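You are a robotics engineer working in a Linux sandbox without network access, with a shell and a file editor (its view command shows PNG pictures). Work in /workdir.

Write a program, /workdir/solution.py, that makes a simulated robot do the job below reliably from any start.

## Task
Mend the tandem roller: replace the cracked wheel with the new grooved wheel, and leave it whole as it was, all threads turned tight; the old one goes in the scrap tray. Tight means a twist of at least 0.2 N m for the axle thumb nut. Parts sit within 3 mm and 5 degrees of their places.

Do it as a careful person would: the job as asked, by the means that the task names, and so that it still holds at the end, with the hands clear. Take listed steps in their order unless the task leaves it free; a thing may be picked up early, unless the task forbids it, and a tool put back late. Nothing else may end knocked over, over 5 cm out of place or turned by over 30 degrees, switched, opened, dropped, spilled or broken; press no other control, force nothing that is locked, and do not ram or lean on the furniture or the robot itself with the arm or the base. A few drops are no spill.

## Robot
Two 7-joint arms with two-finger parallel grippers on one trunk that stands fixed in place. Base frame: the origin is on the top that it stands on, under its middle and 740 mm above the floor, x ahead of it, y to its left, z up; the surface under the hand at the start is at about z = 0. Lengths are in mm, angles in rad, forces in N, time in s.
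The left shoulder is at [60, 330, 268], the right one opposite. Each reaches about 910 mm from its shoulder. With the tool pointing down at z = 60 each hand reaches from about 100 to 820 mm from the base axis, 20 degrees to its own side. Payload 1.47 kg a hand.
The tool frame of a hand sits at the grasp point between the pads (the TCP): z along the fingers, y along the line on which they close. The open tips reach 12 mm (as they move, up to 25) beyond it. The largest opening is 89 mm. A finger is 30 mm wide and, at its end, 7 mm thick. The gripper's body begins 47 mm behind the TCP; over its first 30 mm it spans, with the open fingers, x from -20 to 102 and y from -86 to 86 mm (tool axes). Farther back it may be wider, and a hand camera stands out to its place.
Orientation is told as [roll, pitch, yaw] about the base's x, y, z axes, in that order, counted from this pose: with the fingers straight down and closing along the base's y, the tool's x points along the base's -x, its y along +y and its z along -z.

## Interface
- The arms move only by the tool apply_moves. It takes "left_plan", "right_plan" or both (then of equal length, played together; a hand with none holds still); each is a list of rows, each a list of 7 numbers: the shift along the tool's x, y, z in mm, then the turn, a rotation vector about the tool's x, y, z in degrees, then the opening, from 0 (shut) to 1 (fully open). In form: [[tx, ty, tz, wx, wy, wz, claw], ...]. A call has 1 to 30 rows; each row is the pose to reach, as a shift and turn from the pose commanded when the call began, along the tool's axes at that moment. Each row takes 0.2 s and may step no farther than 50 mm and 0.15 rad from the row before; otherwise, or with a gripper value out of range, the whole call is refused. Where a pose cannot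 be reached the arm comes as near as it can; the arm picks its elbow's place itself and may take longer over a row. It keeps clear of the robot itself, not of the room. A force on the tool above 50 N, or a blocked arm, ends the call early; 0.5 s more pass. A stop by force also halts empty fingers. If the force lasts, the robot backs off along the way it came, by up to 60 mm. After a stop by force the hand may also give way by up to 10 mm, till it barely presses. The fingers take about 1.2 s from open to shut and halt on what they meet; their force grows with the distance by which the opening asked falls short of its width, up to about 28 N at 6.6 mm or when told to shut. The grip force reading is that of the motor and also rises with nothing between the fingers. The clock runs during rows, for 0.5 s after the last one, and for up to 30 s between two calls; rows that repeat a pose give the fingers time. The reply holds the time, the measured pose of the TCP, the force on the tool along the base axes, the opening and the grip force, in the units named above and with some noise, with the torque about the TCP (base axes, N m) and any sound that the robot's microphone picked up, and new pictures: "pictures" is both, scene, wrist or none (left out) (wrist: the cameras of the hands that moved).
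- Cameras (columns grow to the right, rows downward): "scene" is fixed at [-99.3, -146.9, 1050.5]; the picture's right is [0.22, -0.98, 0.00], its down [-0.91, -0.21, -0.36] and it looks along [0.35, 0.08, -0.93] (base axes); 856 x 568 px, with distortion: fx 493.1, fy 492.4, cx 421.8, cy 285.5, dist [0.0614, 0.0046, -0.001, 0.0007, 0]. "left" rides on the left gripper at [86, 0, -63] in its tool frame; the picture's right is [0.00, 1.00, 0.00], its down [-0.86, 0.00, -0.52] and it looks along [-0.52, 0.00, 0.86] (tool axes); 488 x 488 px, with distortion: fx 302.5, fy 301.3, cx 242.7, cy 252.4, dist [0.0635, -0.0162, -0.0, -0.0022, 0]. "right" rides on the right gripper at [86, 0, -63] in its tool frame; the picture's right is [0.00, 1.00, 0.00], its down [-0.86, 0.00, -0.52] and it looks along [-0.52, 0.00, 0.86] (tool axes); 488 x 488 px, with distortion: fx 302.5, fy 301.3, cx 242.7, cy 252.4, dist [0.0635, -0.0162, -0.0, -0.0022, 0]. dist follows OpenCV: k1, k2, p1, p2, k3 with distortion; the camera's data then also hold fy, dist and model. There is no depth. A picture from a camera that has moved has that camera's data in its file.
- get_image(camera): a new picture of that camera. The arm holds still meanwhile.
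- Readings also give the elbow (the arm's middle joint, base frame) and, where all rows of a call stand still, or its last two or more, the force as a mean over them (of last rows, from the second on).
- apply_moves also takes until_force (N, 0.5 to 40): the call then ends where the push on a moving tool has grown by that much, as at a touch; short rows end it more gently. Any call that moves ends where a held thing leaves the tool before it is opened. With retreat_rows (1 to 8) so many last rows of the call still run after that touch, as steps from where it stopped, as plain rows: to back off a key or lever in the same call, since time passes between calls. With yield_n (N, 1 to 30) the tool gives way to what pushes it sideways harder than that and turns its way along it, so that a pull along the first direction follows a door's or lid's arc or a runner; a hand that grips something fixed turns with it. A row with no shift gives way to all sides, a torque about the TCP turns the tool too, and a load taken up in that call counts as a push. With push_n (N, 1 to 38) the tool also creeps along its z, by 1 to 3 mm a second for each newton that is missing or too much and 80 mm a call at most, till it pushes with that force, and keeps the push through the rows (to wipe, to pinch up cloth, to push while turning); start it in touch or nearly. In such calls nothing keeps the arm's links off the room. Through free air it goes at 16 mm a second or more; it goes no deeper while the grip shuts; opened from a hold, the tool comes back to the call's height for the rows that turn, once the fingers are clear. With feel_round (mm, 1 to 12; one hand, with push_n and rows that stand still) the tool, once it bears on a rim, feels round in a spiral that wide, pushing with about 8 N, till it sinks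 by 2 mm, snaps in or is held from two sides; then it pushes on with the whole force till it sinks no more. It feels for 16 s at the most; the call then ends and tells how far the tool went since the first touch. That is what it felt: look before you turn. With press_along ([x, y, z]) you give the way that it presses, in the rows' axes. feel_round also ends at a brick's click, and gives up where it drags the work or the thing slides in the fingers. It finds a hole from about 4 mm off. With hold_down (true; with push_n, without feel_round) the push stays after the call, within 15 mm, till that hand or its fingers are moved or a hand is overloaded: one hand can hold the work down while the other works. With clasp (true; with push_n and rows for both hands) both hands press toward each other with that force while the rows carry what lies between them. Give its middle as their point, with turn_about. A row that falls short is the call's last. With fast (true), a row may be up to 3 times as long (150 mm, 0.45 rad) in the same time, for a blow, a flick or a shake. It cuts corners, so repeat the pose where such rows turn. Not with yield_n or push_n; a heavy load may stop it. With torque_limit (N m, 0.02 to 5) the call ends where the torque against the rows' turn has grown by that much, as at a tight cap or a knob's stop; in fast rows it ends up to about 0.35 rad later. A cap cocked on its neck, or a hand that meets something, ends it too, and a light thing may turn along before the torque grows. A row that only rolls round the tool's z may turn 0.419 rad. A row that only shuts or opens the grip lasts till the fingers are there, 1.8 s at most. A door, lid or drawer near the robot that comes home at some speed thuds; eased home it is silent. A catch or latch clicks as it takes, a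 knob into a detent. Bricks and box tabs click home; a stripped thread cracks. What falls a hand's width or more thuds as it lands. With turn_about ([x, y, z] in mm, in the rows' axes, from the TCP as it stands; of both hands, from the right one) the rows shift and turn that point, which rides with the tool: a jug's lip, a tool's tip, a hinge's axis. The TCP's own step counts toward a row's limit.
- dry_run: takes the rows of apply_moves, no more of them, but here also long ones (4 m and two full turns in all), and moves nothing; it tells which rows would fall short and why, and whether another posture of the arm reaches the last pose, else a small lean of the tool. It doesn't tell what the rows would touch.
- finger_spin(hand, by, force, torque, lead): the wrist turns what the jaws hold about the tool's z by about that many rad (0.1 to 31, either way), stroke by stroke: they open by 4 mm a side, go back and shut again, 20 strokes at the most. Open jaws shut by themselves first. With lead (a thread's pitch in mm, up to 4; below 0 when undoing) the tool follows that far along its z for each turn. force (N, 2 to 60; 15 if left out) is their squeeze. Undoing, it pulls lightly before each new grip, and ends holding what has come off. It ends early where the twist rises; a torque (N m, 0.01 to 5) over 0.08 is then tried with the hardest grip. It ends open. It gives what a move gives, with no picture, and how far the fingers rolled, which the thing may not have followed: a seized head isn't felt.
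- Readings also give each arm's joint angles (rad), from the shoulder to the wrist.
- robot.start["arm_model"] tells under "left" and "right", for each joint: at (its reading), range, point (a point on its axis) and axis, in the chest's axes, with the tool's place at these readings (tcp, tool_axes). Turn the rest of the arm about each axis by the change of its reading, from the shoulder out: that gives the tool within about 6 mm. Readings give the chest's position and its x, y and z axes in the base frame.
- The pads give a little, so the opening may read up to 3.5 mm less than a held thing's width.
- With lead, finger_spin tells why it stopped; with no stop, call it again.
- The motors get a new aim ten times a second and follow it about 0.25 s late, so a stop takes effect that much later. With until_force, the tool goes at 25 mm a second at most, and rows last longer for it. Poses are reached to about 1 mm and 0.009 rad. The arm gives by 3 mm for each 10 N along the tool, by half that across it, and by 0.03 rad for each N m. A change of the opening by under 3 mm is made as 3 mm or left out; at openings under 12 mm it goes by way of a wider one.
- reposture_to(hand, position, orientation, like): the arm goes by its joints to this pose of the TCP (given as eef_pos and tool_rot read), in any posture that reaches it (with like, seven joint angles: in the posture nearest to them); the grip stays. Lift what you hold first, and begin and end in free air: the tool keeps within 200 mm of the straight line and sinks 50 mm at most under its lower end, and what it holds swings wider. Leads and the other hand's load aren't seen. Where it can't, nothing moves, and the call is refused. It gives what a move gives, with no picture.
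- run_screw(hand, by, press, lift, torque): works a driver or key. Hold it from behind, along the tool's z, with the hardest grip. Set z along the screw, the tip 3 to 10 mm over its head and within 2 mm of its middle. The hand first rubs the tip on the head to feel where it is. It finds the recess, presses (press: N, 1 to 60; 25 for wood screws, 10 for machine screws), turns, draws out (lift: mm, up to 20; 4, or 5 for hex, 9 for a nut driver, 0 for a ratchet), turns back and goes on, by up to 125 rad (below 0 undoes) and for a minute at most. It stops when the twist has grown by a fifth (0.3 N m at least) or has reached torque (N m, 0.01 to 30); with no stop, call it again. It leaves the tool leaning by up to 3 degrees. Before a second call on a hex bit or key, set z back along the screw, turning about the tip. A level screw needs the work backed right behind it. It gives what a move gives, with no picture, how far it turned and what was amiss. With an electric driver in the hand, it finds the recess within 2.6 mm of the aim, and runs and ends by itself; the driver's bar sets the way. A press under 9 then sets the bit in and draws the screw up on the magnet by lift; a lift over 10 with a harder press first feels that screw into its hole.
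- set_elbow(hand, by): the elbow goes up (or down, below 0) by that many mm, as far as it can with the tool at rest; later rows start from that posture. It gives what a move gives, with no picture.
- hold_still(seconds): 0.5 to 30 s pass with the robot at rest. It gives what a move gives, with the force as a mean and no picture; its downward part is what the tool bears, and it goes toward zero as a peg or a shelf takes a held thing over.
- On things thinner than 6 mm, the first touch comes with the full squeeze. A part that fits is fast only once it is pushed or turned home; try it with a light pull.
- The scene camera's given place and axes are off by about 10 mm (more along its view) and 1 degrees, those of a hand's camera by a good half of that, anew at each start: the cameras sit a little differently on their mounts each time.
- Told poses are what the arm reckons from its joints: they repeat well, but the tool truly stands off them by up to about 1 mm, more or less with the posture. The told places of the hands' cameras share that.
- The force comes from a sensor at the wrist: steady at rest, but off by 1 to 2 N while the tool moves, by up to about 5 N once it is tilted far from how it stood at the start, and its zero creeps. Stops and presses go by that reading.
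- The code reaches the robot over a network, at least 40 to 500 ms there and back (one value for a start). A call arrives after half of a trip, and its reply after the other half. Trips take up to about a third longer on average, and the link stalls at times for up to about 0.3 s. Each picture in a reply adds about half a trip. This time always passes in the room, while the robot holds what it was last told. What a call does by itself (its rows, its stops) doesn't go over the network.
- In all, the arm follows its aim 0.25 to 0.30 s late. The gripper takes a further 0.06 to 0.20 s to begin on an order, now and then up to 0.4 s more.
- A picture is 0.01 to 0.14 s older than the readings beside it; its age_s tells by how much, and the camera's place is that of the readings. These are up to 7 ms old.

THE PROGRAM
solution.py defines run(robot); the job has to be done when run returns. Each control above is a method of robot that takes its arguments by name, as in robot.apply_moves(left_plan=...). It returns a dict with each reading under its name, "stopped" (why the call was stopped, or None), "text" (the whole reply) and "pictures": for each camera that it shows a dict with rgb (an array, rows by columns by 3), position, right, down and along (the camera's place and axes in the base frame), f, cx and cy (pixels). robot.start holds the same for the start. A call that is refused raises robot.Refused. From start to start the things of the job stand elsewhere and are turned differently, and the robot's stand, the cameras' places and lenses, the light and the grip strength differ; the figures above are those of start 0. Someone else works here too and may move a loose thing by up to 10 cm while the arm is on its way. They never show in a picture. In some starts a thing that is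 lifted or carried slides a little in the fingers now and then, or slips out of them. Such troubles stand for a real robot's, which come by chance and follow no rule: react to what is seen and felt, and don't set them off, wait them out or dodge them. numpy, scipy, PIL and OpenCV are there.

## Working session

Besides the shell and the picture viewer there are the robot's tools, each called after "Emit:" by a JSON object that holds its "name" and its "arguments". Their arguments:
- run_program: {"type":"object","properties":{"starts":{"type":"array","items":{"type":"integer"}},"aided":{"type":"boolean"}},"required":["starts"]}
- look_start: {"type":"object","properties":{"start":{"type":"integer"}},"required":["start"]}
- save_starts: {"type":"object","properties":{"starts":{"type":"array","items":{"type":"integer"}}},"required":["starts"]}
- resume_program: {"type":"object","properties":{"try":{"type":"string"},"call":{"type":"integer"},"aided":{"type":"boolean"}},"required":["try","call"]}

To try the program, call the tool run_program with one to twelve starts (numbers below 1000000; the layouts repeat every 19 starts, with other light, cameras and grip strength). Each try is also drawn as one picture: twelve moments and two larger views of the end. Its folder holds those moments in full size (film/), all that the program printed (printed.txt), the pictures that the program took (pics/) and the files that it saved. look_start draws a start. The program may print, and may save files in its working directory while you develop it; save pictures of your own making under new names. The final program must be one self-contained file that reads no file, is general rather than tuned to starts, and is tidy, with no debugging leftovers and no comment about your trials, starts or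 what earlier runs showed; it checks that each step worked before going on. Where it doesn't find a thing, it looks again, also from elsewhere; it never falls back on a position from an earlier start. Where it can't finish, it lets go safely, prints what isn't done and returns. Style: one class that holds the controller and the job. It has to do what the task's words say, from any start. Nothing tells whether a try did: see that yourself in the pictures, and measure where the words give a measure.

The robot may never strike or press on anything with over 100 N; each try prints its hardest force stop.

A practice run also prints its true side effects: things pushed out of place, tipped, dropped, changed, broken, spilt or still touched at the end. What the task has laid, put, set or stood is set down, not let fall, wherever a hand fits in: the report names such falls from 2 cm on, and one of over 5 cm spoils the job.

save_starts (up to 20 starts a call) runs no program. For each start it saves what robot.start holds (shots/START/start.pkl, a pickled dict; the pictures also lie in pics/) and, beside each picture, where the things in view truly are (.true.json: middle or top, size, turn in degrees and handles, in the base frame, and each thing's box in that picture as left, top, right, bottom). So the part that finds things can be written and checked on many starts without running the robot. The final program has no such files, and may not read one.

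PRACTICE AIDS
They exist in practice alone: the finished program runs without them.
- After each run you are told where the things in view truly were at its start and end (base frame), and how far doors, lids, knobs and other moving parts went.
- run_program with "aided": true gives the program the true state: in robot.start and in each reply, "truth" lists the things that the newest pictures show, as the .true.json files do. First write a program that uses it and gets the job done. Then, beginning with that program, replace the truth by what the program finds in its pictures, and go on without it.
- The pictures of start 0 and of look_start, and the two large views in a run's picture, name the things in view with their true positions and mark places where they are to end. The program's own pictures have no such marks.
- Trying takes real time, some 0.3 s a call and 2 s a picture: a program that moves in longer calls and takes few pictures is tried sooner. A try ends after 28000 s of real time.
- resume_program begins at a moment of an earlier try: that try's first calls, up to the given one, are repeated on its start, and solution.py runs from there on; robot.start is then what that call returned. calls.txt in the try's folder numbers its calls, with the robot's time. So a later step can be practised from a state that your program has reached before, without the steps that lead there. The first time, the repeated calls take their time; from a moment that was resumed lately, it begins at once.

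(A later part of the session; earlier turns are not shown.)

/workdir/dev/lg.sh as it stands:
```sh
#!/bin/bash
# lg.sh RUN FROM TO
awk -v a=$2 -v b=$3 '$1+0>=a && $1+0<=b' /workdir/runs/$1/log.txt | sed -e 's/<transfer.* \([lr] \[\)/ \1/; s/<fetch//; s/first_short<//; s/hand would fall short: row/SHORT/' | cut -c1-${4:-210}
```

Emit:
{"name": "run_program", "arguments": {"starts": [1007,1009,1012,1017,1008,1013,1019,1021,1016,1025,1010,1022]}}

```text
start 1007: the program ran to its end; ended at 1021 s after 590 calls; force stops 0; side effects: none; picture: runs/043_start1007/film.png
truly, at the start (base frame, mm): grooved wheel middle [317.0, 239.0, 7.0], turned 117.0 degrees; grooved wheel middle [135.0, 61.0, 13.0], turned -90.0 degrees; carriage cover middle [143.0, 100.0, 34.0], turned -90.0 degrees; axle thumb nut middle [135.0, 139.0, 45.0], turned -90.0 degrees; axle thumb nut middle [135.0, 61.0, 45.0], turned -90.0 degrees; cracked wheel middle [135.0, 139.0, 13.0], turned -90.0 degrees; scrap tray top [120.0, -200.0, 4.0], turned -90.0 degrees; leaflet middle [494.0, 183.0, 133.0], turned -85.0 degrees; short offcut middle [755.0, -146.0, 422.0], turned 88.0 degrees; short offcut middle [820.0, -134.0, 422.0], turned 89.0 degrees; gasket reel middle [850.0, -400.0, 464.0], turned 94.0 degrees; short offcut middle [885.0, -147.0, 422.0], turned 93.0 degrees
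truly, at the end (base frame, mm): grooved wheel middle [135.0, 139.0, 13.0], turned 167.0 degrees; grooved wheel middle [135.0, 61.0, 13.0], turned -80.0 degrees; carriage cover middle [143.0, 100.0, 33.0], turned -89.0 degrees; axle thumb nut middle [135.0, 139.0, 45.0], turned -69.0 degrees; axle thumb nut middle [135.0, 61.0, 45.0], turned -6.0 degrees; cracked wheel middle [119.0, -200.0, 11.0], turned -83.0 degrees; scrap tray top [120.0, -200.0, 4.0], turned -90.0 degrees; short offcut middle [755.0, -146.0, 422.0], turned 88.0 degrees; short offcut middle [820.0, -134.0, 422.0], turned 89.0 degrees
The roller is mended, and the cracked wheel lies in the scrap tray.
138:thumb :it left the fingers 211:cover:it left the fingers 342:cover:it slid in the fingers 377:cover:it left the fingers tw0.34 tw0.34

start 1009: the program ran to its end; ended at 708 s after 473 calls; force stops 0; side effects: none; picture: runs/043_start1009/film.png
truly, at the start (base frame, mm): grooved wheel middle [269.0, 237.0, 7.0], turned 64.0 degrees; grooved wheel middle [185.0, 61.0, 13.0], turned -90.0 degrees; carriage cover middle [193.0, 100.0, 34.0], turned -90.0 degrees; axle thumb nut middle [185.0, 139.0, 45.0], turned -90.0 degrees; axle thumb nut middle [185.0, 61.0, 45.0], turned -90.0 degrees; cracked wheel middle [185.0, 139.0, 13.0], turned -90.0 degrees; scrap tray top [170.0, -200.0, 4.0], turned -90.0 degrees; leaflet middle [517.0, 10.0, 133.0], turned -89.0 degrees; tandem roller carriage middle [193.0, 100.0, 24.0], turned -90.0 degrees
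truly, at the end (base frame, mm): grooved wheel middle [185.0, 139.0, 13.0], turned 58.0 degrees; grooved wheel middle [185.0, 61.0, 13.0], turned -90.0 degrees; carriage cover middle [194.0, 100.0, 33.0], turned -90.0 degrees; axle thumb nut middle [185.0, 140.0, 45.0], turned -60.0 degrees; axle thumb nut middle [185.0, 62.0, 45.0], turned -93.0 degrees; cracked wheel middle [169.0, -200.0, 11.0], turned -89.0 degrees; scrap tray top [170.0, -200.0, 4.0], turned -90.0 degrees
The roller is mended, and the cracked wheel lies in the scrap tray.
tw0.30 p tw0.35

start 1012: the program ran to its end; ended at 1006 s after 713 calls; force stops 0; side effects: none; picture: runs/043_start1012/film.png
truly, at the start (base frame, mm): grooved wheel middle [296.0, 436.0, 7.0], turned 127.0 degrees; grooved wheel middle [185.0, 211.0, 13.0], turned -90.0 degrees; carriage cover middle [193.0, 250.0, 34.0], turned -90.0 degrees; axle thumb nut middle [185.0, 289.0, 45.0], turned -90.0 degrees; axle thumb nut middle [185.0, 211.0, 45.0], turned -90.0 degrees; cracked wheel middle [185.0, 289.0, 13.0], turned -90.0 degrees; scrap tray top [170.0, -50.0, 4.0], turned -90.0 degrees; leaflet middle [523.0, 240.0, 133.0], turned -97.0 degrees; scrap tray middle [170.0, -50.0, 15.0], turned -90.0 degrees; tandem roller carriage middle [193.0, 250.0, 24.0], turned -90.0 degrees; short offcut middle [805.0, 4.0, 422.0], turned 88.0 degrees
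truly, at the end (base frame, mm): grooved wheel middle [185.0, 289.0, 13.0], turned 89.0 degrees; grooved wheel middle [185.0, 211.0, 13.0], turned -91.0 degrees; carriage cover middle [193.0, 250.0, 33.0], turned -90.0 degrees; axle thumb nut middle [185.0, 289.0, 45.0], turned -137.0 degrees; axle thumb nut middle [185.0, 211.0, 45.0], turned -154.0 degrees; cracked wheel middle [169.0, -50.0, 11.0], turned -89.0 degrees; scrap tray top [170.0, -50.0, 4.0], turned -90.0 degrees; leaflet middle [523.0, 240.0, 133.0], turned -97.0 degrees
The roller is mended, and the cracked wheel lies in the scrap tray.
tw0.31 p p p p p tw0.33

start 1017: the program ran to its end; ended at 1021 s after 595 calls; force stops 0; side effects: none; picture: runs/043_start1017/film.png
truly, at the start (base frame, mm): grooved wheel middle [323.0, 131.0, 7.0], turned -101.0 degrees; grooved wheel middle [235.0, -189.0, 13.0], turned -90.0 degrees; carriage cover middle [243.0, -150.0, 34.0], turned -90.0 degrees; axle thumb nut middle [235.0, -111.0, 45.0], turned -90.0 degrees; axle thumb nut middle [235.0, -189.0, 45.0], turned -90.0 degrees; cracked wheel middle [235.0, -111.0, 13.0], turned -90.0 degrees; scrap tray top [220.0, -450.0, 4.0], turned -90.0 degrees; leaflet middle [561.0, -165.0, 133.0], turned -87.0 degrees; tandem roller carriage middle [243.0, -150.0, 24.0], turned -90.0 degrees; scrap tray middle [220.0, -450.0, 15.0], turned -90.0 degrees
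truly, at the end (base frame, mm): grooved wheel middle [235.0, -111.0, 13.0], turned -57.0 degrees; grooved wheel middle [235.0, -189.0, 13.0], turned -90.0 degrees; carriage cover middle [243.0, -150.0, 33.0], turned -91.0 degrees; axle thumb nut middle [235.0, -111.0, 45.0], turned 4.0 degrees; axle thumb nut middle [235.0, -189.0, 45.0], turned 95.0 degrees; cracked wheel middle [220.0, -453.0, 11.0], turned -90.0 degrees; scrap tray top [219.0, -453.0, 4.0], turned -90.0 degrees
The roller is mended, and the cracked wheel lies in the scrap tray.
195:thumb :it left the fingers 272:thumb :the hand cannot get at it 293:thumb :the hand cannot get at it tw0.31 tw0.31

start 1008: the program ran to its end; ended at 667 s after 448 calls; force stops 0; side effects: none; picture: runs/043_start1008/film.png
truly, at the start (base frame, mm): grooved wheel middle [679.0, 167.0, 7.0], turned 22.0 degrees; grooved wheel middle [511.0, 65.0, 13.0], turned 180.0 degrees; carriage cover middle [550.0, 57.0, 34.0], turned -180.0 degrees; axle thumb nut middle [589.0, 65.0, 45.0], turned -180.0 degrees; axle thumb nut middle [511.0, 65.0, 45.0], turned -180.0 degrees; cracked wheel middle [589.0, 65.0, 13.0], turned 180.0 degrees; scrap tray top [250.0, 80.0, 4.0], turned 180.0 degrees; leaflet middle [667.0, -162.0, 133.0], turned -175.0 degrees; scrap tray middle [250.0, 80.0, 15.0], turned 180.0 degrees; tandem roller carriage middle [550.0, 57.0, 24.0], turned 180.0 degrees
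truly, at the end (base frame, mm): grooved wheel middle [589.0, 64.0, 13.0], turned -53.0 degrees; grooved wheel middle [511.0, 65.0, 13.0], turned 180.0 degrees; carriage cover middle [550.0, 57.0, 33.0], turned 180.0 degrees; axle thumb nut middle [589.0, 65.0, 45.0], turned -153.0 degrees; axle thumb nut middle [511.0, 65.0, 45.0], turned -33.0 degrees; cracked wheel middle [250.0, 81.0, 11.0], turned 0.0 degrees; scrap tray top [250.0, 80.0, 4.0], turned 180.0 degrees; short offcut middle [304.0, -555.0, 422.0], turned -2.0 degrees
The roller is mended, and the cracked wheel lies in the scrap tray.
tw0.31 tw0.31

start 1013: the program ran to its end; ended at 719 s after 456 calls; force stops 0; side effects: none; picture: runs/043_start1013/film.png
truly, at the start (base frame, mm): grooved wheel middle [339.0, 81.0, 7.0], turned -165.0 degrees; grooved wheel middle [589.0, -65.0, 13.0], turned 0.0 degrees; carriage cover middle [550.0, -57.0, 34.0], turned 0.0 degrees; axle thumb nut middle [511.0, -65.0, 45.0], turned 0.0 degrees; axle thumb nut middle [589.0, -65.0, 45.0], turned 0.0 degrees; cracked wheel middle [511.0, -65.0, 13.0], turned 0.0 degrees; scrap tray top [850.0, -80.0, 4.0], turned 0.0 degrees; leaflet middle [661.0, 203.0, 133.0], turned -10.0 degrees; tandem roller carriage middle [550.0, -57.0, 24.0], turned 0.0 degrees
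truly, at the end (base frame, mm): grooved wheel middle [511.0, -65.0, 13.0], turned 94.0 degrees; grooved wheel middle [589.0, -65.0, 13.0], turned 0.0 degrees; carriage cover middle [549.0, -57.0, 33.0], turned 0.0 degrees; axle thumb nut middle [511.0, -64.0, 45.0], turned 60.0 degrees; axle thumb nut middle [589.0, -65.0, 45.0], turned 32.0 degrees; cracked wheel middle [848.0, -81.0, 11.0], turned -170.0 degrees; scrap tray top [847.0, -80.0, 4.0], turned 0.0 degrees; short offcut middle [796.0, 555.0, 422.0], turned 178.0 degrees; short offcut middle [784.0, 620.0, 422.0], turned 179.0 degrees
The roller is mended, and the cracked wheel lies in the scrap tray.
tw0.32 tw0.34

start 1019: the program ran to its end; ended at 766 s after 477 calls; force stops 0; side effects: none; picture: runs/043_start1019/film.png
truly, at the start (base frame, mm): grooved wheel middle [143.0, -9.0, 7.0], turned 161.0 degrees; spacer collar middle [411.0, -65.0, 25.0], turned 0.0 degrees; grooved wheel middle [489.0, -65.0, 13.0], turned 0.0 degrees; spacer collar middle [489.0, -65.0, 25.0], turned 0.0 degrees; carriage cover middle [450.0, -57.0, 34.0], turned 0.0 degrees; axle thumb nut middle [411.0, -65.0, 45.0], turned 0.0 degrees; axle thumb nut middle [489.0, -65.0, 45.0], turned 0.0 degrees; cracked wheel middle [411.0, -65.0, 13.0], turned 0.0 degrees; scrap tray top [750.0, -80.0, 4.0], turned 0.0 degrees; tandem roller carriage middle [450.0, -57.0, 24.0], turned 0.0 degrees; leaflet middle [585.0, 208.0, 133.0], turned 19.0 degrees; scrap tray middle [750.0, -80.0, 15.0], turned 0.0 degrees
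truly, at the end (base frame, mm): grooved wheel middle [410.0, -65.0, 13.0], turned 68.0 degrees; grooved wheel middle [489.0, -65.0, 13.0], turned -1.0 degrees; carriage cover middle [450.0, -57.0, 33.0], turned 0.0 degrees; axle thumb nut middle [411.0, -65.0, 45.0], turned 64.0 degrees; axle thumb nut middle [489.0, -65.0, 45.0], turned 65.0 degrees; cracked wheel middle [737.0, -79.0, 11.0], turned 180.0 degrees; scrap tray top [750.0, -80.0, 4.0], turned 0.0 degrees; short offcut middle [696.0, 555.0, 422.0], turned 178.0 degrees; short offcut middle [684.0, 620.0, 422.0], turned 179.0 degrees; short offcut middle [696.0, 685.0, 422.0], turned -177.0 degrees
The roller is mended, and the cracked wheel lies in the scrap tray.
tw0.28 tw0.29

start 1021: the program ran to its end; ended at 663 s after 1430 calls; force stops 0; side effects: none; picture: runs/043_start1021/film.png
truly, at the start (base frame, mm): grooved wheel middle [188.0, -94.0, 7.0], turned -79.0 degrees; grooved wheel middle [389.0, -65.0, 13.0], turned 0.0 degrees; carriage cover middle [350.0, -57.0, 34.0], turned 0.0 degrees; axle thumb nut middle [311.0, -65.0, 45.0], turned 0.0 degrees; axle thumb nut middle [389.0, -65.0, 45.0], turned 0.0 degrees; cracked wheel middle [311.0, -65.0, 13.0], turned 0.0 degrees; scrap tray top [650.0, -80.0, 4.0], turned 0.0 degrees; leaflet middle [481.0, 155.0, 133.0], turned 8.0 degrees; tandem roller carriage middle [350.0, -57.0, 24.0], turned 0.0 degrees
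truly, at the end (base frame, mm): grooved wheel middle [188.0, -94.0, 7.0], turned -79.0 degrees; spacer collar middle [312.0, -65.0, 25.0], turned 0.0 degrees; grooved wheel middle [390.0, -65.0, 13.0], turned 0.0 degrees; spacer collar middle [390.0, -65.0, 25.0], turned 0.0 degrees; carriage cover middle [350.0, -57.0, 34.0], turned 0.0 degrees; axle thumb nut middle [319.0, -255.0, 14.0], turned 153.0 degrees; axle thumb nut middle [390.0, -65.0, 45.0], turned 0.0 degrees; cracked wheel middle [312.0, -65.0, 13.0], turned 0.0 degrees; scrap tray top [650.0, -80.0, 4.0], turned 0.0 degrees; tandem roller carriage middle [350.0, -57.0, 24.0], turned 0.0 degrees; short offcut middle [596.0, 555.0, 422.0], turned 178.0 degrees; short offcut middle [584.0, 620.0, 422.0], turned 179.0 degrees; scrap tray middle [650.0, -80.0, 15.0], turned 0.0 degrees
Stopped, the thumb nut: it is nowhere to be seen. Not done: take off the nuts and the cover; lay the cracked wheel in the scrap tray; fit the new wheel and its spacer; put the cover on and turn the nuts tight; check the mended roller.
128:thumb :it left the fingers 159:thumb :the arm did not get through (out o 286:thumb :it is nowhere to be seen 413:thumb :it is nowhere to be seen 540:thumb :it is nowhere to be seen 667:thumb :it is nowhere to be seen 794:thumb :it is nowhere to be seen 921:thumb :it is nowhere to be seen 1048:thumb :it is nowhere to be seen 1175:thumb :it is nowhere to be seen 1302:thumb :it is nowhere to be seen 1429:thumb :it is nowhere to be seen

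start 1016: the program ran to its end; ended at 864 s after 578 calls; force stops 0; side effects: none; picture: runs/043_start1016/film.png
truly, at the start (base frame, mm): grooved wheel middle [66.0, 173.0, 7.0], turned 85.0 degrees; grooved wheel middle [185.0, 61.0, 13.0], turned -90.0 degrees; carriage cover middle [193.0, 100.0, 34.0], turned -90.0 degrees; axle thumb nut middle [185.0, 139.0, 45.0], turned -90.0 degrees; axle thumb nut middle [185.0, 61.0, 45.0], turned -90.0 degrees; cracked wheel middle [185.0, 139.0, 13.0], turned -90.0 degrees; scrap tray top [170.0, -200.0, 4.0], turned -90.0 degrees; leaflet middle [535.0, 32.0, 133.0], turned -81.0 degrees; tandem roller carriage middle [193.0, 100.0, 24.0], turned -90.0 degrees
truly, at the end (base frame, mm): grooved wheel middle [186.0, 139.0, 13.0], turned 156.0 degrees; grooved wheel middle [185.0, 61.0, 13.0], turned -90.0 degrees; carriage cover middle [193.0, 100.0, 33.0], turned -90.0 degrees; axle thumb nut middle [186.0, 139.0, 45.0], turned -48.0 degrees; axle thumb nut middle [186.0, 61.0, 45.0], turned 59.0 degrees; cracked wheel middle [170.0, -200.0, 11.0], turned -84.0 degrees; scrap tray top [170.0, -200.0, 4.0], turned -90.0 degrees
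The roller is mended, and the cracked wheel lies in the scrap tray.
344:cover:it left the fingers 373:cover:it left the fingers tw0.31 tw0.35

start 1025: the program ran to its end; ended at 1044 s after 748 calls; force stops 0; side effects: none; picture: runs/043_start1025/film.png
truly, at the start (base frame, mm): grooved wheel middle [185.0, 211.0, 13.0], turned -90.0 degrees; carriage cover middle [193.0, 250.0, 34.0], turned -90.0 degrees; axle thumb nut middle [185.0, 289.0, 45.0], turned -90.0 degrees; axle thumb nut middle [185.0, 211.0, 45.0], turned -90.0 degrees; cracked wheel middle [185.0, 289.0, 13.0], turned -90.0 degrees; scrap tray top [170.0, -50.0, 4.0], turned -90.0 degrees; leaflet middle [469.0, 329.0, 133.0], turned -78.0 degrees; scrap tray middle [170.0, -50.0, 15.0], turned -90.0 degrees; tandem roller carriage middle [193.0, 250.0, 24.0], turned -90.0 degrees
truly, at the end (base frame, mm): grooved wheel middle [186.0, 289.0, 13.0], turned -98.0 degrees; grooved wheel middle [185.0, 211.0, 13.0], turned -91.0 degrees; carriage cover middle [193.0, 250.0, 33.0], turned -91.0 degrees; axle thumb nut middle [185.0, 289.0, 45.0], turned -3.0 degrees; axle thumb nut middle [185.0, 211.0, 45.0], turned -24.0 degrees; cracked wheel middle [169.0, -50.0, 11.0], turned -90.0 degrees; scrap tray top [170.0, -50.0, 4.0], turned -90.0 degrees; leaflet middle [469.0, 329.0, 133.0], turned -78.0 degrees
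The roller is mended, and the cracked wheel lies in the scrap tray.
tw0.26 tw0.26

start 1010: the program ran to its end; ended at 799 s after 531 calls; force stops 0; side effects: none; picture: runs/043_start1010/film.png
truly, at the start (base frame, mm): grooved wheel middle [715.0, 26.0, 7.0], turned 53.0 degrees; spacer collar middle [589.0, 65.0, 25.0], turned 180.0 degrees; grooved wheel middle [511.0, 65.0, 13.0], turned 180.0 degrees; spacer collar middle [511.0, 65.0, 25.0], turned 180.0 degrees; carriage cover middle [550.0, 57.0, 34.0], turned 180.0 degrees; axle thumb nut middle [589.0, 65.0, 45.0], turned 180.0 degrees; axle thumb nut middle [511.0, 65.0, 45.0], turned 180.0 degrees; cracked wheel middle [589.0, 65.0, 13.0], turned 180.0 degrees; scrap tray top [250.0, 80.0, 4.0], turned 180.0 degrees; leaflet middle [659.0, -190.0, 133.0], turned -164.0 degrees; scrap tray middle [250.0, 80.0, 15.0], turned 180.0 degrees; tandem roller carriage middle [550.0, 57.0, 24.0], turned 180.0 degrees
truly, at the end (base frame, mm): grooved wheel middle [589.0, 64.0, 13.0], turned 96.0 degrees; spacer collar middle [589.0, 64.0, 25.0], turned -133.0 degrees; grooved wheel middle [511.0, 65.0, 13.0], turned 179.0 degrees; spacer collar middle [511.0, 65.0, 25.0], turned 179.0 degrees; carriage cover middle [550.0, 56.0, 33.0], turned 180.0 degrees; axle thumb nut middle [589.0, 64.0, 45.0], turned -123.0 degrees; axle thumb nut middle [511.0, 65.0, 45.0], turned -42.0 degrees; cracked wheel middle [235.0, 93.0, 11.0], turned 120.0 degrees; scrap tray top [251.0, 90.0, 4.0], turned -176.0 degrees; short offcut middle [304.0, -555.0, 422.0], turned -2.0 degrees; short offcut middle [316.0, -620.0, 422.0], turned -1.0 degrees; short offcut middle [303.0, -685.0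, 422.0], turned 3.0 degrees
The roller is mended, and the cracked wheel lies in the scrap tray.
240:cracke:it left the fingers 309:cover:it left the fingers tw0.29 tw0.34

start 1022: the program ran to its end; ended at 978 s after 516 calls; force stops 0; side effects: none; picture: runs/043_start1022/film.png
truly, at the start (base frame, mm): grooved wheel middle [227.0, -111.0, 7.0], turned -144.0 degrees; grooved wheel middle [589.0, -65.0, 13.0], turned 0.0 degrees; carriage cover middle [550.0, -57.0, 34.0], turned 0.0 degrees; axle thumb nut middle [511.0, -65.0, 45.0], turned 0.0 degrees; axle thumb nut middle [589.0, -65.0, 45.0], turned 0.0 degrees; cracked wheel middle [511.0, -65.0, 13.0], turned 0.0 degrees; scrap tray top [850.0, -80.0, 4.0], turned 0.0 degrees; leaflet middle [584.0, 171.0, 133.0], turned -4.0 degrees; tandem roller carriage middle [550.0, -57.0, 24.0], turned 0.0 degrees
truly, at the end (base frame, mm): grooved wheel middle [510.0, -65.0, 13.0], turned 151.0 degrees; grooved wheel middle [589.0, -65.0, 13.0], turned 4.0 degrees; carriage cover middle [550.0, -57.0, 33.0], turned 0.0 degrees; axle thumb nut middle [511.0, -65.0, 45.0], turned 31.0 degrees; axle thumb nut middle [589.0, -65.0, 45.0], turned 30.0 degrees; cracked wheel middle [848.0, -79.0, 11.0], turned -175.0 degrees; scrap tray top [848.0, -80.0, 4.0], turned 0.0 degrees; short offcut middle [796.0, 555.0, 422.0], turned 178.0 degrees; short offcut middle [784.0, 620.0, 422.0], turned 179.0 degrees
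The roller is mended, and the cracked wheel lies in the scrap tray.
263:spacer:the fingers did not close on it 326:thumb :it left the fingers tw0.27 tw0.25
```

```bash
cd /workdir; dev/lg.sh 043_start1021 122 200 260 | cut -c1-260
```

```text
122 189.4 apply_ roll<stroke<undo<take r [311.9, -65.3, 70.2] yaw -173.2 lean 0.4 F [-0.5, 0.0, 1.1] Tz 0.01 w 26.5 g 23.5 q [0.5, -0.1, 0.3, 2.6, 0.0, 0.6, -2.5]
123 191.6 apply_ feel<undo<take<step_with r [311.6, -64.7, 76.3] yaw -173.3 lean 0.5 F [0.1, 0.1, -0.4] Tz 0.0 w 26.5 g 24.0 q [0.5, -0.1, 0.3, 2.6, 0.0, 0.6, -2.5]
123 191.6 ## hold thumb nut
124 193.0 apply_ feel<take<step_with<step_with r [311.5, -64.9, 84.0] yaw -173.3 lean 0.5 F [-0.1, -0.1, -0.5] Tz 0.0 w 26.5 g 24.0 q [0.5, -0.1, 0.3, 2.6, 0.0, 0.6, -2.5]
125 193.0 dry route<choose<park
126 193.0 dry route<travel<lay
127 196.9 apply_ follow<travel<lay<park r [311.1, -264.7, 72.0] yaw 120.1 lean 0.6 F [0.1, -0.1, 0.3] Tz 0.0 w 0.0 g 9.9 q [0.2, -0.4, 0.1, 3.0, 0.0, 0.6, -1.9] stopped in row 11 (right hand): the held thing left the tool; the commanded pose is now the measure
128 198.7 hold_s follow<travel<lay<park r [311.1, -264.6, 71.9] yaw 120.1 lean 0.6 F [0.1, -0.1, 0.2] Tz 0.0 w 0.0 g 19.1 q [0.2, -0.4, 0.1, 3.0, 0.0, 0.6, -1.9]
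128 198.7 ## TROUBLE thumb nut it left the fingers
129 200.2 apply_ jaws<back_off r [311.1, -264.6, 71.9] yaw 120.1 lean 0.6 F [0.1, -0.1, 0.2] Tz 0.0 w 12.0 g 0.1 q [0.2, -0.4, 0.1, 3.0, 0.0, 0.6, -1.9]
130 202.0 apply_ feel<back_off r [310.7, -264.8, 89.7] yaw 120.1 lean 0.6 F [0.2, -0.1, 0.3] Tz 0.0 w 12.0 g 0.1 q [0.2, -0.5, 0.1, 2.9, 0.0, 0.7, -1.9]
131 202.0 dry route<choose<views_round
132 202.0 dry route<travel<views_round
133 204.1 apply_ follow<travel<views_round<locate r [310.5, -265.1, 135.6] yaw 129.7 lean 0.1 F [-0.1, -0.1, 0.0] Tz -0.01 w 75.7 g 0.1 q [0.2, -0.6, 0.0, 2.9, 0.0, 0.9, -2.0]
134 204.1 pic right look<look<views_round<locate
135 204.1 dry route<choose<views_round
136 204.1 dry route<travel<views_round
137 209.4 apply_ follow<travel<views_round<locate r [311.8, -264.3, 134.3] yaw 14.7 lean 0.0 F [0.0, -0.3, 0.0] Tz -0.01 w 88.9 g 0.1 q [-0.2, -0.7, 0.4, 2.9, 0.3, 0.9, -0.3]
138 210.7 set_el travel<views_round<locate<step_with r [311.5, -264.2, 134.0] yaw 14.8 lean 0.1 F [0.0, -0.2, 0.1] Tz -0.01 w 88.9 g 0.0 q [-0.0, -0.7, 0.3, 2.9, 0.2, 0.9, -0.2] right hand out of reach, approached as far as the arm can: row 1
139 210.7 pic right look<look<views_round<locate
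140 210.7 dry route<choose<views_round
141 210.7 dry route<travel<views_round
142 216.0 apply_ follow<travel<views_round<locate r [310.9, -264.8, 135.4] yaw -100.9 lean 0.2 F [0.3, 0.0, 0.2] Tz 0.0 w 88.9 g 0.1 q [-0.4, -0.8, 0.7, 2.9, 0.6, 1.0, 1.6]
143 217.4 set_el travel<views_round<locate<step_with r [311.0, -264.7, 135.7] yaw -100.8 lean 0.3 F [-0.2, 0.0, 0.1] Tz 0.0 w 88.9 g 0.1 q [-0.1, -0.7, 0.4, 2.9, 0.3, 0.9, 1.8] right hand out of reach, approached as far as the arm can: row 1
144 217.4 pic right look<look<views_round<locate
144 217.4 ## spot brass <287.0 -234.3 16.9 y4.7 l175.8> 1.85 226
144 217.4 ## located astray <287.0 -234.3 16.9 y4.7 l175.8>
145 217.4 dry route<cheapest<odd_grasp
145 217.4 ## odd [<292.1 -234.1 31.1 y2.0 l40.0>] 40.97 33.38
146 217.4 dry route<travel<approach
147 225.2 apply_ follow<travel<approach<take r [292.1, -234.4, 91.2] yaw 2.2 lean 39.9 F [-0.3, -0.4, -0.3] Tz -0.05 w 40.3 g 0.1 q [0.1, 0.1, 0.2, 2.4, 0.1, 1.3, 0.2]
148 226.4 apply_ follow<settle<take<step_with r [291.7, -234.1, 81.1] yaw 2.2 lean 39.9 F [-0.2, -0.5, -0.6] Tz -0.05 w 40.3 g 0.2 q [0.1, 0.1, 0.2, 2.4, 0.1, 1.3, 0.2]
149 229.9 apply_ feel<take<step_with<step_with r [292.3, -233.8, 30.6] yaw 2.1 lean 39.9 F [-0.3, -0.4, -0.7] Tz -0.05 w 40.3 g 0.1 q [0.1, 0.2, 0.2, 2.4, 0.1, 1.1, 0.2]
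150 231.5 apply_ jaws<close_on<take<step_with r [292.3, -234.0, 30.9] yaw 1.9 lean 39.9 F [-0.3, -0.7, -0.2] Tz -0.06 w 26.0 g 24.1 q [0.1, 0.2, 0.2, 2.4, 0.1, 1.1, 0.2]
150 231.5 ## hold thumb nut
151 236.2 apply_ feel<take<step_with<step_with r [292.5, -234.3, 87.7] yaw 2.0 lean 39.9 F [-0.3, -0.6, -1.0] Tz -0.06 w 26.0 g 24.2 q [0.1, 0.1, 0.2, 2.4, 0.1, 1.3, 0.2]
152 236.2 dry route<choose<park
153 236.2 dry route<travel<lay
154 241.7 apply_ follow<travel<lay<park r [303.5, -278.0, 69.2] yaw 59.5 lean 65.2 F [2.4, -0.6, -3.6] Tz 0.32 w 26.0 g 24.2 q [-0.7, -0.1, 0.0, 3.0, 1.3, 1.2, -2.9]
155 244.1 apply_ feel<lay<park<step_with r [302.7, -277.1, 44.4] yaw 60.1 lean 64.7 F [2.4, -0.4, -3.3] Tz 0.33 w 26.0 g 23.3 q [-1.2, 0.1, 0.6, 3.0, 1.4, 1.1, -3.1] right hand out of reach, approached as far as the arm can: row 8 (row 8: joint 7 at its end (1
156 245.6 apply_ feel<lay<park<step_with r [303.6, -277.0, 42.7] yaw 60.5 lean 64.8 F [2.5, -0.5, -3.3] Tz 0.34 w 26.0 g 23.5 q [-1.4, 0.1, 0.7, 3.0, 1.4, 1.1, -3.1] right hand out of reach, approached as far as the arm can: row 3 (row 3: the arm would meet th
157 247.0 apply_ jaws<let_go<lay<park r [303.5, -277.1, 42.7] yaw 60.5 lean 64.8 F [2.4, -0.6, -3.0] Tz 0.33 w 39.5 g 0.1 q [-1.4, 0.1, 0.7, 3.0, 1.4, 1.1, -3.1]
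158 248.0 apply_ follow<let_go<lay<park r [303.5, -277.0, 42.7] yaw 60.5 lean 64.8 F [2.7, -0.6, -2.9] Tz 0.37 w 39.5 g 0.0 q [-1.4, 0.1, 0.7, 3.0, 1.4, 1.1, -3.1] right hand out of reach, approached as far as the arm can: row 1 (row 1: the arm would meet the 
159 249.1 apply_ follow<let_go<lay<park r [303.5, -277.0, 42.7] yaw 60.5 lean 64.8 F [2.4, -0.4, -2.9] Tz 0.31 w 39.5 g 0.0 q [-1.4, 0.1, 0.7, 3.0, 1.4, 1.1, -3.1]
159 249.1 ## TROUBLE thumb nut the arm did not get through (out of reach)
160 250.1 apply_ feel<back_off r [303.5, -277.1, 42.7] yaw 60.5 lean 64.8 F [2.3, -0.6, -2.8] Tz 0.32 w 39.5 g 0.0 q [-1.4, 0.1, 0.7, 3.0, 1.4, 1.1, -3.1] right hand out of reach, approached as far as the arm can: row 1 (row 1: the arm would meet the robot's b
161 250.1 dry route<choose<views_round right SHORT 1, 2, 3, 4, 5, 6, 7, 8, 9, 10, 11, 12, 13, 14, 15 (row 1: the arm would meet the robot's body; short by 7.0 mm and 0.122 rad; another posture of the arm reaches the la
162 250.1 dry route<choose<views_round right SHORT 1, 2, 3, 4, 5, 6, 7, 8, 9, 10, 11, 12, 13, 14, 15, 16, 17, 18, 19, 20, 21 (row 1: the arm would meet the robot's body; short by 11.0 mm and 0.122 rad; another posture 
163 250.1 dry route<choose<views_round right SHORT 1, 2, 3, 4, 5, 6, 7, 8, 9, 10, 11, 12 (row 1: the arm would meet the robot's body; short by 9.0 mm and 0.122 rad; another posture of the arm reaches the last pose)
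164 250.1 dry route<choose<views_round right SHORT 1, 2, 3, 4, 5, 6, 7, 8, 9, 10, 11, 12, 13, 14, 15, 16 (row 1: the arm would meet the robot's body; short by 11.0 mm and 0.122 rad; another posture of the arm reaches t
165 250.1 dry route<choose<views_round right SHORT 1, 2, 3, 4, 5, 6, 7, 8, 9, 10, 11, 12, 13, 14, 15 (row 1: the arm would meet the robot's body; short by 8.0 mm and 0.122 rad; another posture of the arm reaches the la
166 250.1 dry route<choose<views_round right SHORT 1, 2, 3, 4, 5, 6, 7, 8, 9, 10, 11, 12, 13, 14, 15, 16, 17, 18, 19, 20, 21, 22, 23 (row 1: the arm would meet the robot's body; short by 11.0 mm and 0.122 rad; another 
167 250.1 dry route<choose<views_round right SHORT 1, 2, 3, 4, 5, 6, 7, 8, 9, 10, 11, 12 (row 1: the arm would meet the robot's body; short by 10.0 mm and 0.122 rad; another posture of the arm reaches the last pose)
168 250.1 dry route<choose<views_round right SHORT 1, 2, 3, 4, 5, 6, 7, 8, 9, 10, 11, 12, 13, 14, 15, 16, 17 (row 1: the arm would meet the robot's body; short by 11.0 mm and 0.122 rad; another posture of the arm reach
169 250.1 dry route<choose<views_round right SHORT 1, 2, 3, 4, 5, 6, 7, 8, 9, 10, 11, 12, 13, 14, 15 (row 1: the arm would meet the robot's body; short by 17.0 mm and 0.122 rad; another posture of the arm reaches the l
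170 250.1 dry route<choose<views_round right SHORT 1, 2, 3, 4, 5, 6, 7, 8, 9, 10, 11, 12, 13, 14, 15, 16, 17, 18, 19, 20, 21 (row 1: the arm would meet the robot's body; short by 25.0 mm and 0.122 rad; another posture 
171 250.1 dry route<choose<views_round right SHORT 1, 2, 3, 4, 5, 6, 7, 8, 9, 10, 11, 12 (row 1: the arm would meet the robot's body; short by 22.0 mm and 0.122 rad; another posture of the arm reaches the last pose)
172 250.1 dry route<choose<views_round right SHORT 1, 2, 3, 4, 5, 6, 7, 8, 9, 10, 11, 12, 13, 14, 15, 16 (row 1: the arm would meet the robot's body; short by 25.0 mm and 0.122 rad; another posture of the arm reaches t
173 250.1 dry route<choose<views_round right SHORT 1, 2, 3, 4, 5, 6, 7, 8, 9, 10, 11, 12, 13 (row 1: the arm would meet the robot's body; short by 9.0 mm and 0.122 rad; another posture of the arm reaches the last pose)
174 250.1 dry route<choose<views_round right SHORT 1, 2, 3, 4, 5, 6, 7, 8, 9, 10, 11, 12, 13, 14, 15, 16, 17, 18, 19 (row 1: the arm would meet the robot's body; short by 11.0 mm and 0.122 rad; another posture of the a
175 250.1 dry route<choose<views_round right SHORT 1, 2, 3, 4, 5, 6, 7, 8, 9, 10, 11 (row 1: the arm would meet the robot's body; short by 10.0 mm and 0.122 rad; another posture of the arm reaches the last pose)
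176 250.1 dry route<choose<views_round right SHORT 1, 2, 3, 4, 5, 6, 7, 8, 9, 10, 11, 12, 13, 14, 15 (row 1: the arm would meet the robot's body; short by 11.0 mm and 0.122 rad; another posture of the arm reaches the l
177 250.1 dry route<choose<views_round right SHORT 1, 2, 3, 4, 5, 6, 7, 8, 9, 10, 11, 12, 13, 14, 15, 16 (row 1: the arm would meet the robot's body; short by 7.0 mm and 0.122 rad; another posture of the arm reaches th
178 250.1 dry route<choose<views_round right SHORT 1, 2, 3, 4, 5, 6, 7, 8, 9, 10, 11, 12, 13, 14, 15, 16, 17, 18, 19, 20, 21, 22, 23 (row 1: the arm would meet the robot's body; short by 11.0 mm and 0.122 rad; another 
179 250.1 dry route<choose<views_round right SHORT 1, 2, 3, 4, 5, 6, 7, 8, 9, 10, 11, 12, 13 (row 1: the arm would meet the robot's body; short by 9.0 mm and 0.122 rad; another posture of the arm reaches the last pose)
180 250.1 dry route<choose<views_round right SHORT 1, 2, 3, 4, 5, 6, 7, 8, 9, 10, 11, 12, 13, 14, 15, 16, 17, 18, 19, 20 (row 1: the arm would meet the robot's body; short by 11.0 mm and 0.122 rad; another posture of t
181 250.1 dry route<choose<views_round right SHORT 1, 2, 3, 4, 5, 6, 7, 8, 9, 10, 11 (row 1: the arm would meet the robot's body; short by 11.0 mm and 0.122 rad; another posture of the arm reaches the last pose)
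182 250.1 dry route<choose<views_round right SHORT 1, 2, 3, 4, 5, 6, 7, 8, 9, 10, 11, 12, 13, 14, 15 (row 1: the arm would meet the robot's body; short by 11.0 mm and 0.122 rad; another posture of the arm reaches the l
183 250.1 dry route<choose<views_round right SHORT 1, 2, 3, 4, 5, 6, 7, 8, 9, 10, 11, 12, 13, 14, 15, 16 (row 1: the arm would meet the robot's body; short by 7.0 mm and 0.122 rad; another posture of the arm reaches th
184 250.1 dry route<choose<views_round right SHORT 1, 2, 3, 4, 5, 6, 7, 8, 9, 10, 11, 12, 13, 14, 15, 16, 17, 18, 19, 20, 21, 22, 23, 24, 25, 26 (row 1: the arm would meet the robot's body; short by 11.0 mm and 0.122 r
185 250.1 dry route<choose<views_round right SHORT 1, 2, 3, 4, 5, 6, 7, 8, 9, 10, 11, 12, 13 (row 1: the arm would meet the robot's body; short by 20.0 mm and 0.122 rad; another posture of the arm reaches the last pose
186 250.1 dry route<choose<views_round right SHORT 1, 2, 3, 4, 5, 6, 7, 8, 9, 10, 11, 12, 13, 14, 15, 16, 17, 18, 19 (row 1: the arm would meet the robot's body; short by 25.0 mm and 0.122 rad; another posture of the a
187 250.1 dry route<choose<views_round right SHORT 1, 2, 3, 4, 5, 6, 7, 8, 9, 10, 11 (row 1: the arm would meet the robot's body; short by 25.0 mm and 0.122 rad; another posture of the arm reaches the last pose)
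188 250.1 dry route<choose<views_round right SHORT 1, 2, 3, 4, 5, 6, 7, 8, 9, 10, 11, 12, 13, 14, 15 (row 1: the arm would meet the robot's body; short by 25.0 mm and 0.122 rad; another posture of the arm reaches the l
189 250.1 dry route<choose<views_round right SHORT 1, 2, 3, 4, 5, 6, 7, 8, 9, 10, 11, 12, 13, 14, 15, 16 (row 1: the arm would meet the robot's body; short by 16.0 mm and 0.122 rad; another posture of the arm reaches t
190 250.1 dry route<choose<views_round right SHORT 1, 2, 3, 4, 5, 6, 7, 8, 9, 10, 11, 12, 13, 14, 15, 16, 17, 18, 19, 20, 21, 22, 23 (row 1: the arm would meet the robot's body; short by 25.0 mm and 0.122 rad; another 
191 250.1 dry route<choose<views_round right SHORT 1, 2, 3, 4, 5, 6, 7, 8, 9, 10, 11, 12, 13, 14, 15, 16, 17, 18, 19, 20, 21, 22, 23, 24, 25, 26 (row 1: the arm would meet the robot's body; short by 4.0 mm and 0.122 ra
192 250.1 dry route<choose<views_round right SHORT 1, 2, 3, 4, 5, 6, 7, 8, 9, 10, 11, 12, 13, 14, 15, 16, 17, 18 (row 1: the arm would meet the robot's body; short by 21.0 mm and 0.244 rad; another posture of the arm r
193 250.1 dry route<choose<views_round right SHORT 1, 2, 3, 4, 5, 6, 7, 8, 9, 10, 11, 12, 13, 14, 15, 16, 17, 18, 19, 20, 21 (row 1: the arm would meet the robot's body; short by 5.0 mm and 0.122 rad; another posture o
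194 250.1 dry route<choose<views_round right SHORT 1, 2, 3, 4, 5, 6, 7, 8, 9, 10, 11, 12, 13, 14, 15, 16 (row 1: the arm would meet the robot's body; short by 11.0 mm and 0.122 rad; another posture of the arm reaches t
195 250.1 dry route<choose<views_round right SHORT 1, 2, 3, 4, 5, 6, 7, 8, 9, 10, 11, 12, 13, 14, 15, 16, 17, 18, 19, 20, 21, 22, 23, 24, 25, 26 (row 1: the arm would meet the robot's body; short by 5.0 mm and 0.122 ra
196 250.1 dry route<choose<views_round right SHORT 1, 2, 3, 4, 5, 6, 7, 8, 9, 10, 11, 12, 13, 14, 15, 16, 17, 18, 19 (row 1: the arm would meet the robot's body; short by 11.0 mm and 0.122 rad; another posture of the a
197 250.1 dry route<choose<views_round right SHORT 1, 2, 3, 4, 5, 6, 7, 8, 9, 10, 11, 12, 13, 14, 15, 16, 17, 18, 19, 20, 21 (row 1: the arm would meet the robot's body; short by 6.0 mm and 0.122 rad; another posture o
198 250.1 dry route<choose<views_round right SHORT 1, 2, 3, 4, 5, 6, 7, 8, 9, 10, 11, 12, 13, 14, 15, 16, 17 (row 1: the arm would meet the robot's body; short by 11.0 mm and 0.122 rad; another posture of the arm reach
199 250.1 dry route<choose<views_round right SHORT 1, 2, 3, 4, 5, 6, 7, 8, 9, 10, 11, 12, 13, 14, 15, 16, 17, 18, 19, 20, 21, 22, 23, 24, 25, 26 (row 1: the arm would meet the robot's body; short by 9.0 mm and 0.122 ra
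200 250.1 dry route<choose<views_round right SHORT 1, 2, 3, 4, 5, 6, 7, 8, 9, 10, 11, 12, 13, 14, 15, 16, 17, 18 (row 1: the arm would meet the robot's body; short by 50.0 mm and 0.244 rad; another posture of the arm r
```

```bash
cd /workdir && dev/lg.sh 043_start1010 234 282 200 | grep -v " dry "
```

```text
234 341.0 apply_ follow<settle<take<step_with l [587.0, 62.6, 30.4] yaw 89.8 lean 0.4 F [-0.3, -0.2, 0.2] Tz 0.01 w 60.8 g 0.0 q [0.7, 0.7, -0.2, 1.7, 0.2, 0.8, 1.9]
235 343.0 apply_ jaws<close_on<take<step_with l [587.6, 62.7, 30.6] yaw 89.8 lean 0.3 F [-0.4, -0.1, -0.1] Tz 0.01 w 48.1 g 23.7 q [0.7, 0.7, -0.2, 1.7, 0.2, 0.8, 1.9]
235 343.0 ## hold cracked wheel
236 347.1 apply_ feel<take<step_with<step_with l [587.5, 63.0, 81.7] yaw 89.8 lean 0.3 F [-0.4, -0.1, -0.4] Tz 0.0 w 48.1 g 23.7 q [0.7, 0.6, -0.3, 1.7, 0.2, 0.9, 1.9]
239 350.7 apply_ follow<travel<view_tray<scrap l [243.9, 73.1, 126.1] yaw 20.1 lean 0.3 F [-0.4, 0.0, -0.3] Tz 0.0 w 30.1 g 1.7 q [1.0, -0.4, -0.0, 2.7, -0.0, 0.8, 1.3] stopped in row 15 (left hand): 
240 352.3 hold_s follow<travel<view_tray<scrap l [243.8, 73.2, 126.1] yaw 20.1 lean 0.3 F [-0.1, -0.2, -0.1] Tz 0.0 w 0.0 g 19.0 q [1.0, -0.4, -0.0, 2.7, -0.0, 0.8, 1.3]
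240 352.3 ## TROUBLE cracked wheel it left the fingers
241 353.6 apply_ jaws<back_off l [243.8, 73.2, 126.0] yaw 20.1 lean 0.3 F [-0.2, -0.1, 0.1] Tz 0.01 w 12.1 g 0.1 q [1.0, -0.4, -0.0, 2.7, -0.0, 0.8, 1.3]
244 355.9 apply_ follow<travel<views_round<locate l [244.6, 73.2, 135.3] yaw 60.8 lean 0.3 F [-0.3, -0.2, 0.1] Tz 0.01 w 88.4 g 0.2 q [0.8, -0.4, 0.1, 2.7, 0.1, 0.8, 2.0]
245 355.9 pic left look<look<views_round<locate
248 360.4 apply_ follow<travel<views_round<locate l [243.6, 72.9, 134.7] yaw -54.6 lean 0.3 F [-0.5, -0.1, 0.0] Tz 0.0 w 88.4 g 0.0 q [1.2, -0.4, -0.2, 2.7, -0.1, 0.8, 0.1]
249 360.4 pic left look<look<views_round<locate
252 365.0 apply_ follow<travel<views_round<locate l [244.2, 73.7, 134.9] yaw -169.4 lean 0.1 F [-0.3, -0.3, -0.1] Tz 0.01 w 88.4 g 0.0 q [1.5, -0.5, -0.6, 2.7, -0.3, 0.9, -1.7]
253 366.1 set_el travel<views_round<locate<step_with l [244.4, 73.6, 135.2] yaw -169.3 lean 0.1 F [-0.7, -0.2, 0.0] Tz 0.01 w 88.4 g 0.1 q [1.4, -0.4, -0.4, 2.7, -0.2, 0.8, -1.8] left hand out of reac
254 366.1 pic left look<look<views_round<locate
254 366.1 ## spot brown <234.3 92.6 18.6 y117.8 l177.3> 1.26 161
254 366.1 ## located tray <233.9 92.0 4.6 y-2.8 l2.7>
257 374.2 apply_ follow<travel<approach<take l [712.0, 36.1, 84.4] yaw 5.7 lean 0.3 F [-0.4, -0.1, 0.0] Tz 0.01 w 76.3 g 0.1 q [0.6, 1.2, -0.6, 0.7, 0.6, 1.4, 0.3]
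258 374.2 pic left look<look<approach<take
258 374.2 ## recognise white <714.6 23.8 0.0 y0.0 l0.0> 0.79
259 375.7 apply_ follow<settle<take<step_with l [713.9, 24.6, 46.8] yaw 5.7 lean 0.3 F [-0.6, 0.0, 0.0] Tz 0.02 w 76.3 g 0.2 q [0.6, 1.3, -0.6, 0.6, 0.6, 1.4, 0.4]
260 376.8 apply_ follow<settle<take<step_with l [714.5, 22.9, 47.2] yaw 5.7 lean 0.3 F [-0.4, -0.4, -0.1] Tz 0.0 w 76.3 g 0.1 q [0.6, 1.4, -0.6, 0.5, 0.6, 1.4, 0.4]
261 377.9 apply_ follow<settle<take<step_with l [714.6, 23.6, 47.2] yaw 5.7 lean 0.4 F [-0.5, -0.2, 0.2] Tz 0.01 w 76.3 g 0.0 q [0.6, 1.4, -0.6, 0.5, 0.6, 1.4, 0.4]
262 379.7 apply_ feel<take<step_with<step_with l [714.6, 23.8, 24.1] yaw 5.7 lean 0.3 F [-0.3, -0.4, 0.1] Tz 0.01 w 76.3 g 0.1 q [0.6, 1.3, -0.6, 0.6, 0.6, 1.3, 0.4]
263 381.9 apply_ jaws<close_on<take<step_with l [714.7, 24.1, 23.9] yaw 5.7 lean 0.3 F [-0.3, -0.4, 0.3] Tz 0.01 w 46.8 g 23.6 q [0.6, 1.3, -0.6, 0.6, 0.6, 1.3, 0.4]
263 381.9 ## hold new wheel
264 383.9 apply_ feel<take<step_with<step_with l [714.5, 24.0, 43.6] yaw 5.7 lean 0.3 F [-0.5, -0.2, -0.5] Tz 0.0 w 46.8 g 24.0 q [0.6, 1.3, -0.6, 0.6, 0.6, 1.4, 0.4]
267 387.9 apply_ follow<travel<mount_part<mount_part l [587.8, 62.3, 83.1] yaw 89.7 lean 0.2 F [-0.7, -0.1, -0.2] Tz 0.01 w 46.8 g 24.1 q [1.2, 0.8, -1.0, 1.6, 0.8, 1.1, 1.6]
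268 389.4 set_el travel<mount_part<mount_part<step_with l [587.7, 62.3, 83.4] yaw 89.7 lean 0.2 F [-0.6, -0.2, -0.4] Tz 0.0 w 46.8 g 23.4 q [0.7, 0.6, -0.3, 1.7, 0.2, 0.9, 1.9] left hand out of reach,
269 389.4 pic left look<look<see_grip<mount_part
269 389.4 ## grip 1.44 0.40 0.76
270 390.8 apply_ follow<settle<find_seat<mount_part l [587.6, 62.6, 76.9] yaw 89.7 lean 0.1 F [-0.5, -0.4, -0.5] Tz 0.0 w 46.8 g 23.5 q [0.7, 0.6, -0.3, 1.7, 0.2, 0.9, 1.9]
271 395.8 apply_ feel<find_seat<mount_part<mount_part l [587.7, 62.5, 29.8] yaw 89.7 lean 0.1 F [-0.8, 0.0, 0.5] Tz 0.02 w 46.8 g 24.0 q [0.7, 0.7, -0.3, 1.7, 0.2, 0.8, 1.9] stopped in row 21 (left ha
271 395.8 ## gap -0.10 [0.0, 0.0, 0.0]
272 397.1 apply_ jaws<let_go<mount_part<mount_part l [587.7, 62.5, 29.7] yaw 89.7 lean 0.1 F [-0.5, -0.3, 0.0] Tz 0.01 w 59.9 g 0.1 q [0.7, 0.7, -0.3, 1.7, 0.2, 0.8, 1.9]
273 398.4 apply_ follow<let_go<mount_part<mount_part l [587.4, 62.0, 75.3] yaw 89.7 lean 0.1 F [-0.6, -0.1, -0.1] Tz 0.0 w 59.9 g 0.2 q [0.7, 0.6, -0.3, 1.7, 0.2, 0.9, 1.9]
276 401.9 apply_ follow<travel<approach<take l [589.4, -38.1, 86.6] yaw 10.1 lean 0.2 F [-0.6, -0.1, 0.1] Tz 0.01 w 50.0 g 0.0 q [0.6, 0.7, -0.0, 1.4, 0.0, 1.0, 0.8]
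277 401.9 pic left look<look<approach<take
277 401.9 ## recognise orange <588.5 -38.9 0.0 y0.0 l0.0> 0.89
278 403.4 apply_ follow<settle<take<step_with l [588.5, -38.6, 43.4] yaw 10.2 lean 0.2 F [-0.6, -0.2, -0.2] Tz 0.01 w 50.0 g 0.0 q [0.6, 0.8, -0.0, 1.4, 0.0, 0.9, 0.8]
279 404.5 apply_ follow<settle<take<step_with l [588.5, -38.4, 44.7] yaw 10.2 lean 0.2 F [-0.6, -0.3, -0.2] Tz 0.0 w 50.0 g 0.1 q [0.6, 0.8, -0.0, 1.4, 0.0, 0.9, 0.8]
280 406.2 apply_ feel<take<step_with<step_with l [588.7, -38.8, 27.0] yaw 10.2 lean 0.4 F [-0.6, -0.2, 0.1] Tz 0.01 w 50.0 g 0.1 q [0.6, 0.8, -0.0, 1.4, 0.0, 0.9, 0.8]
281 407.6 apply_ jaws<close_on<take<step_with l [588.8, -38.8, 27.2] yaw 10.2 lean 0.4 F [-0.6, -0.1, 0.2] Tz 0.01 w 21.2 g 24.2 q [0.6, 0.8, -0.0, 1.4, 0.0, 0.9, 0.8]
281 407.6 ## hold spacer
282 409.7 apply_ feel<take<step_with<step_with l [589.3, -39.2, 47.5] yaw 10.2 lean 0.4 F [-0.5, -0.2, -0.3] Tz 0.0 w 21.2 g 24.2 q [0.6, 0.8, -0.0, 1.4, 0.0, 0.9, 0.8]
```

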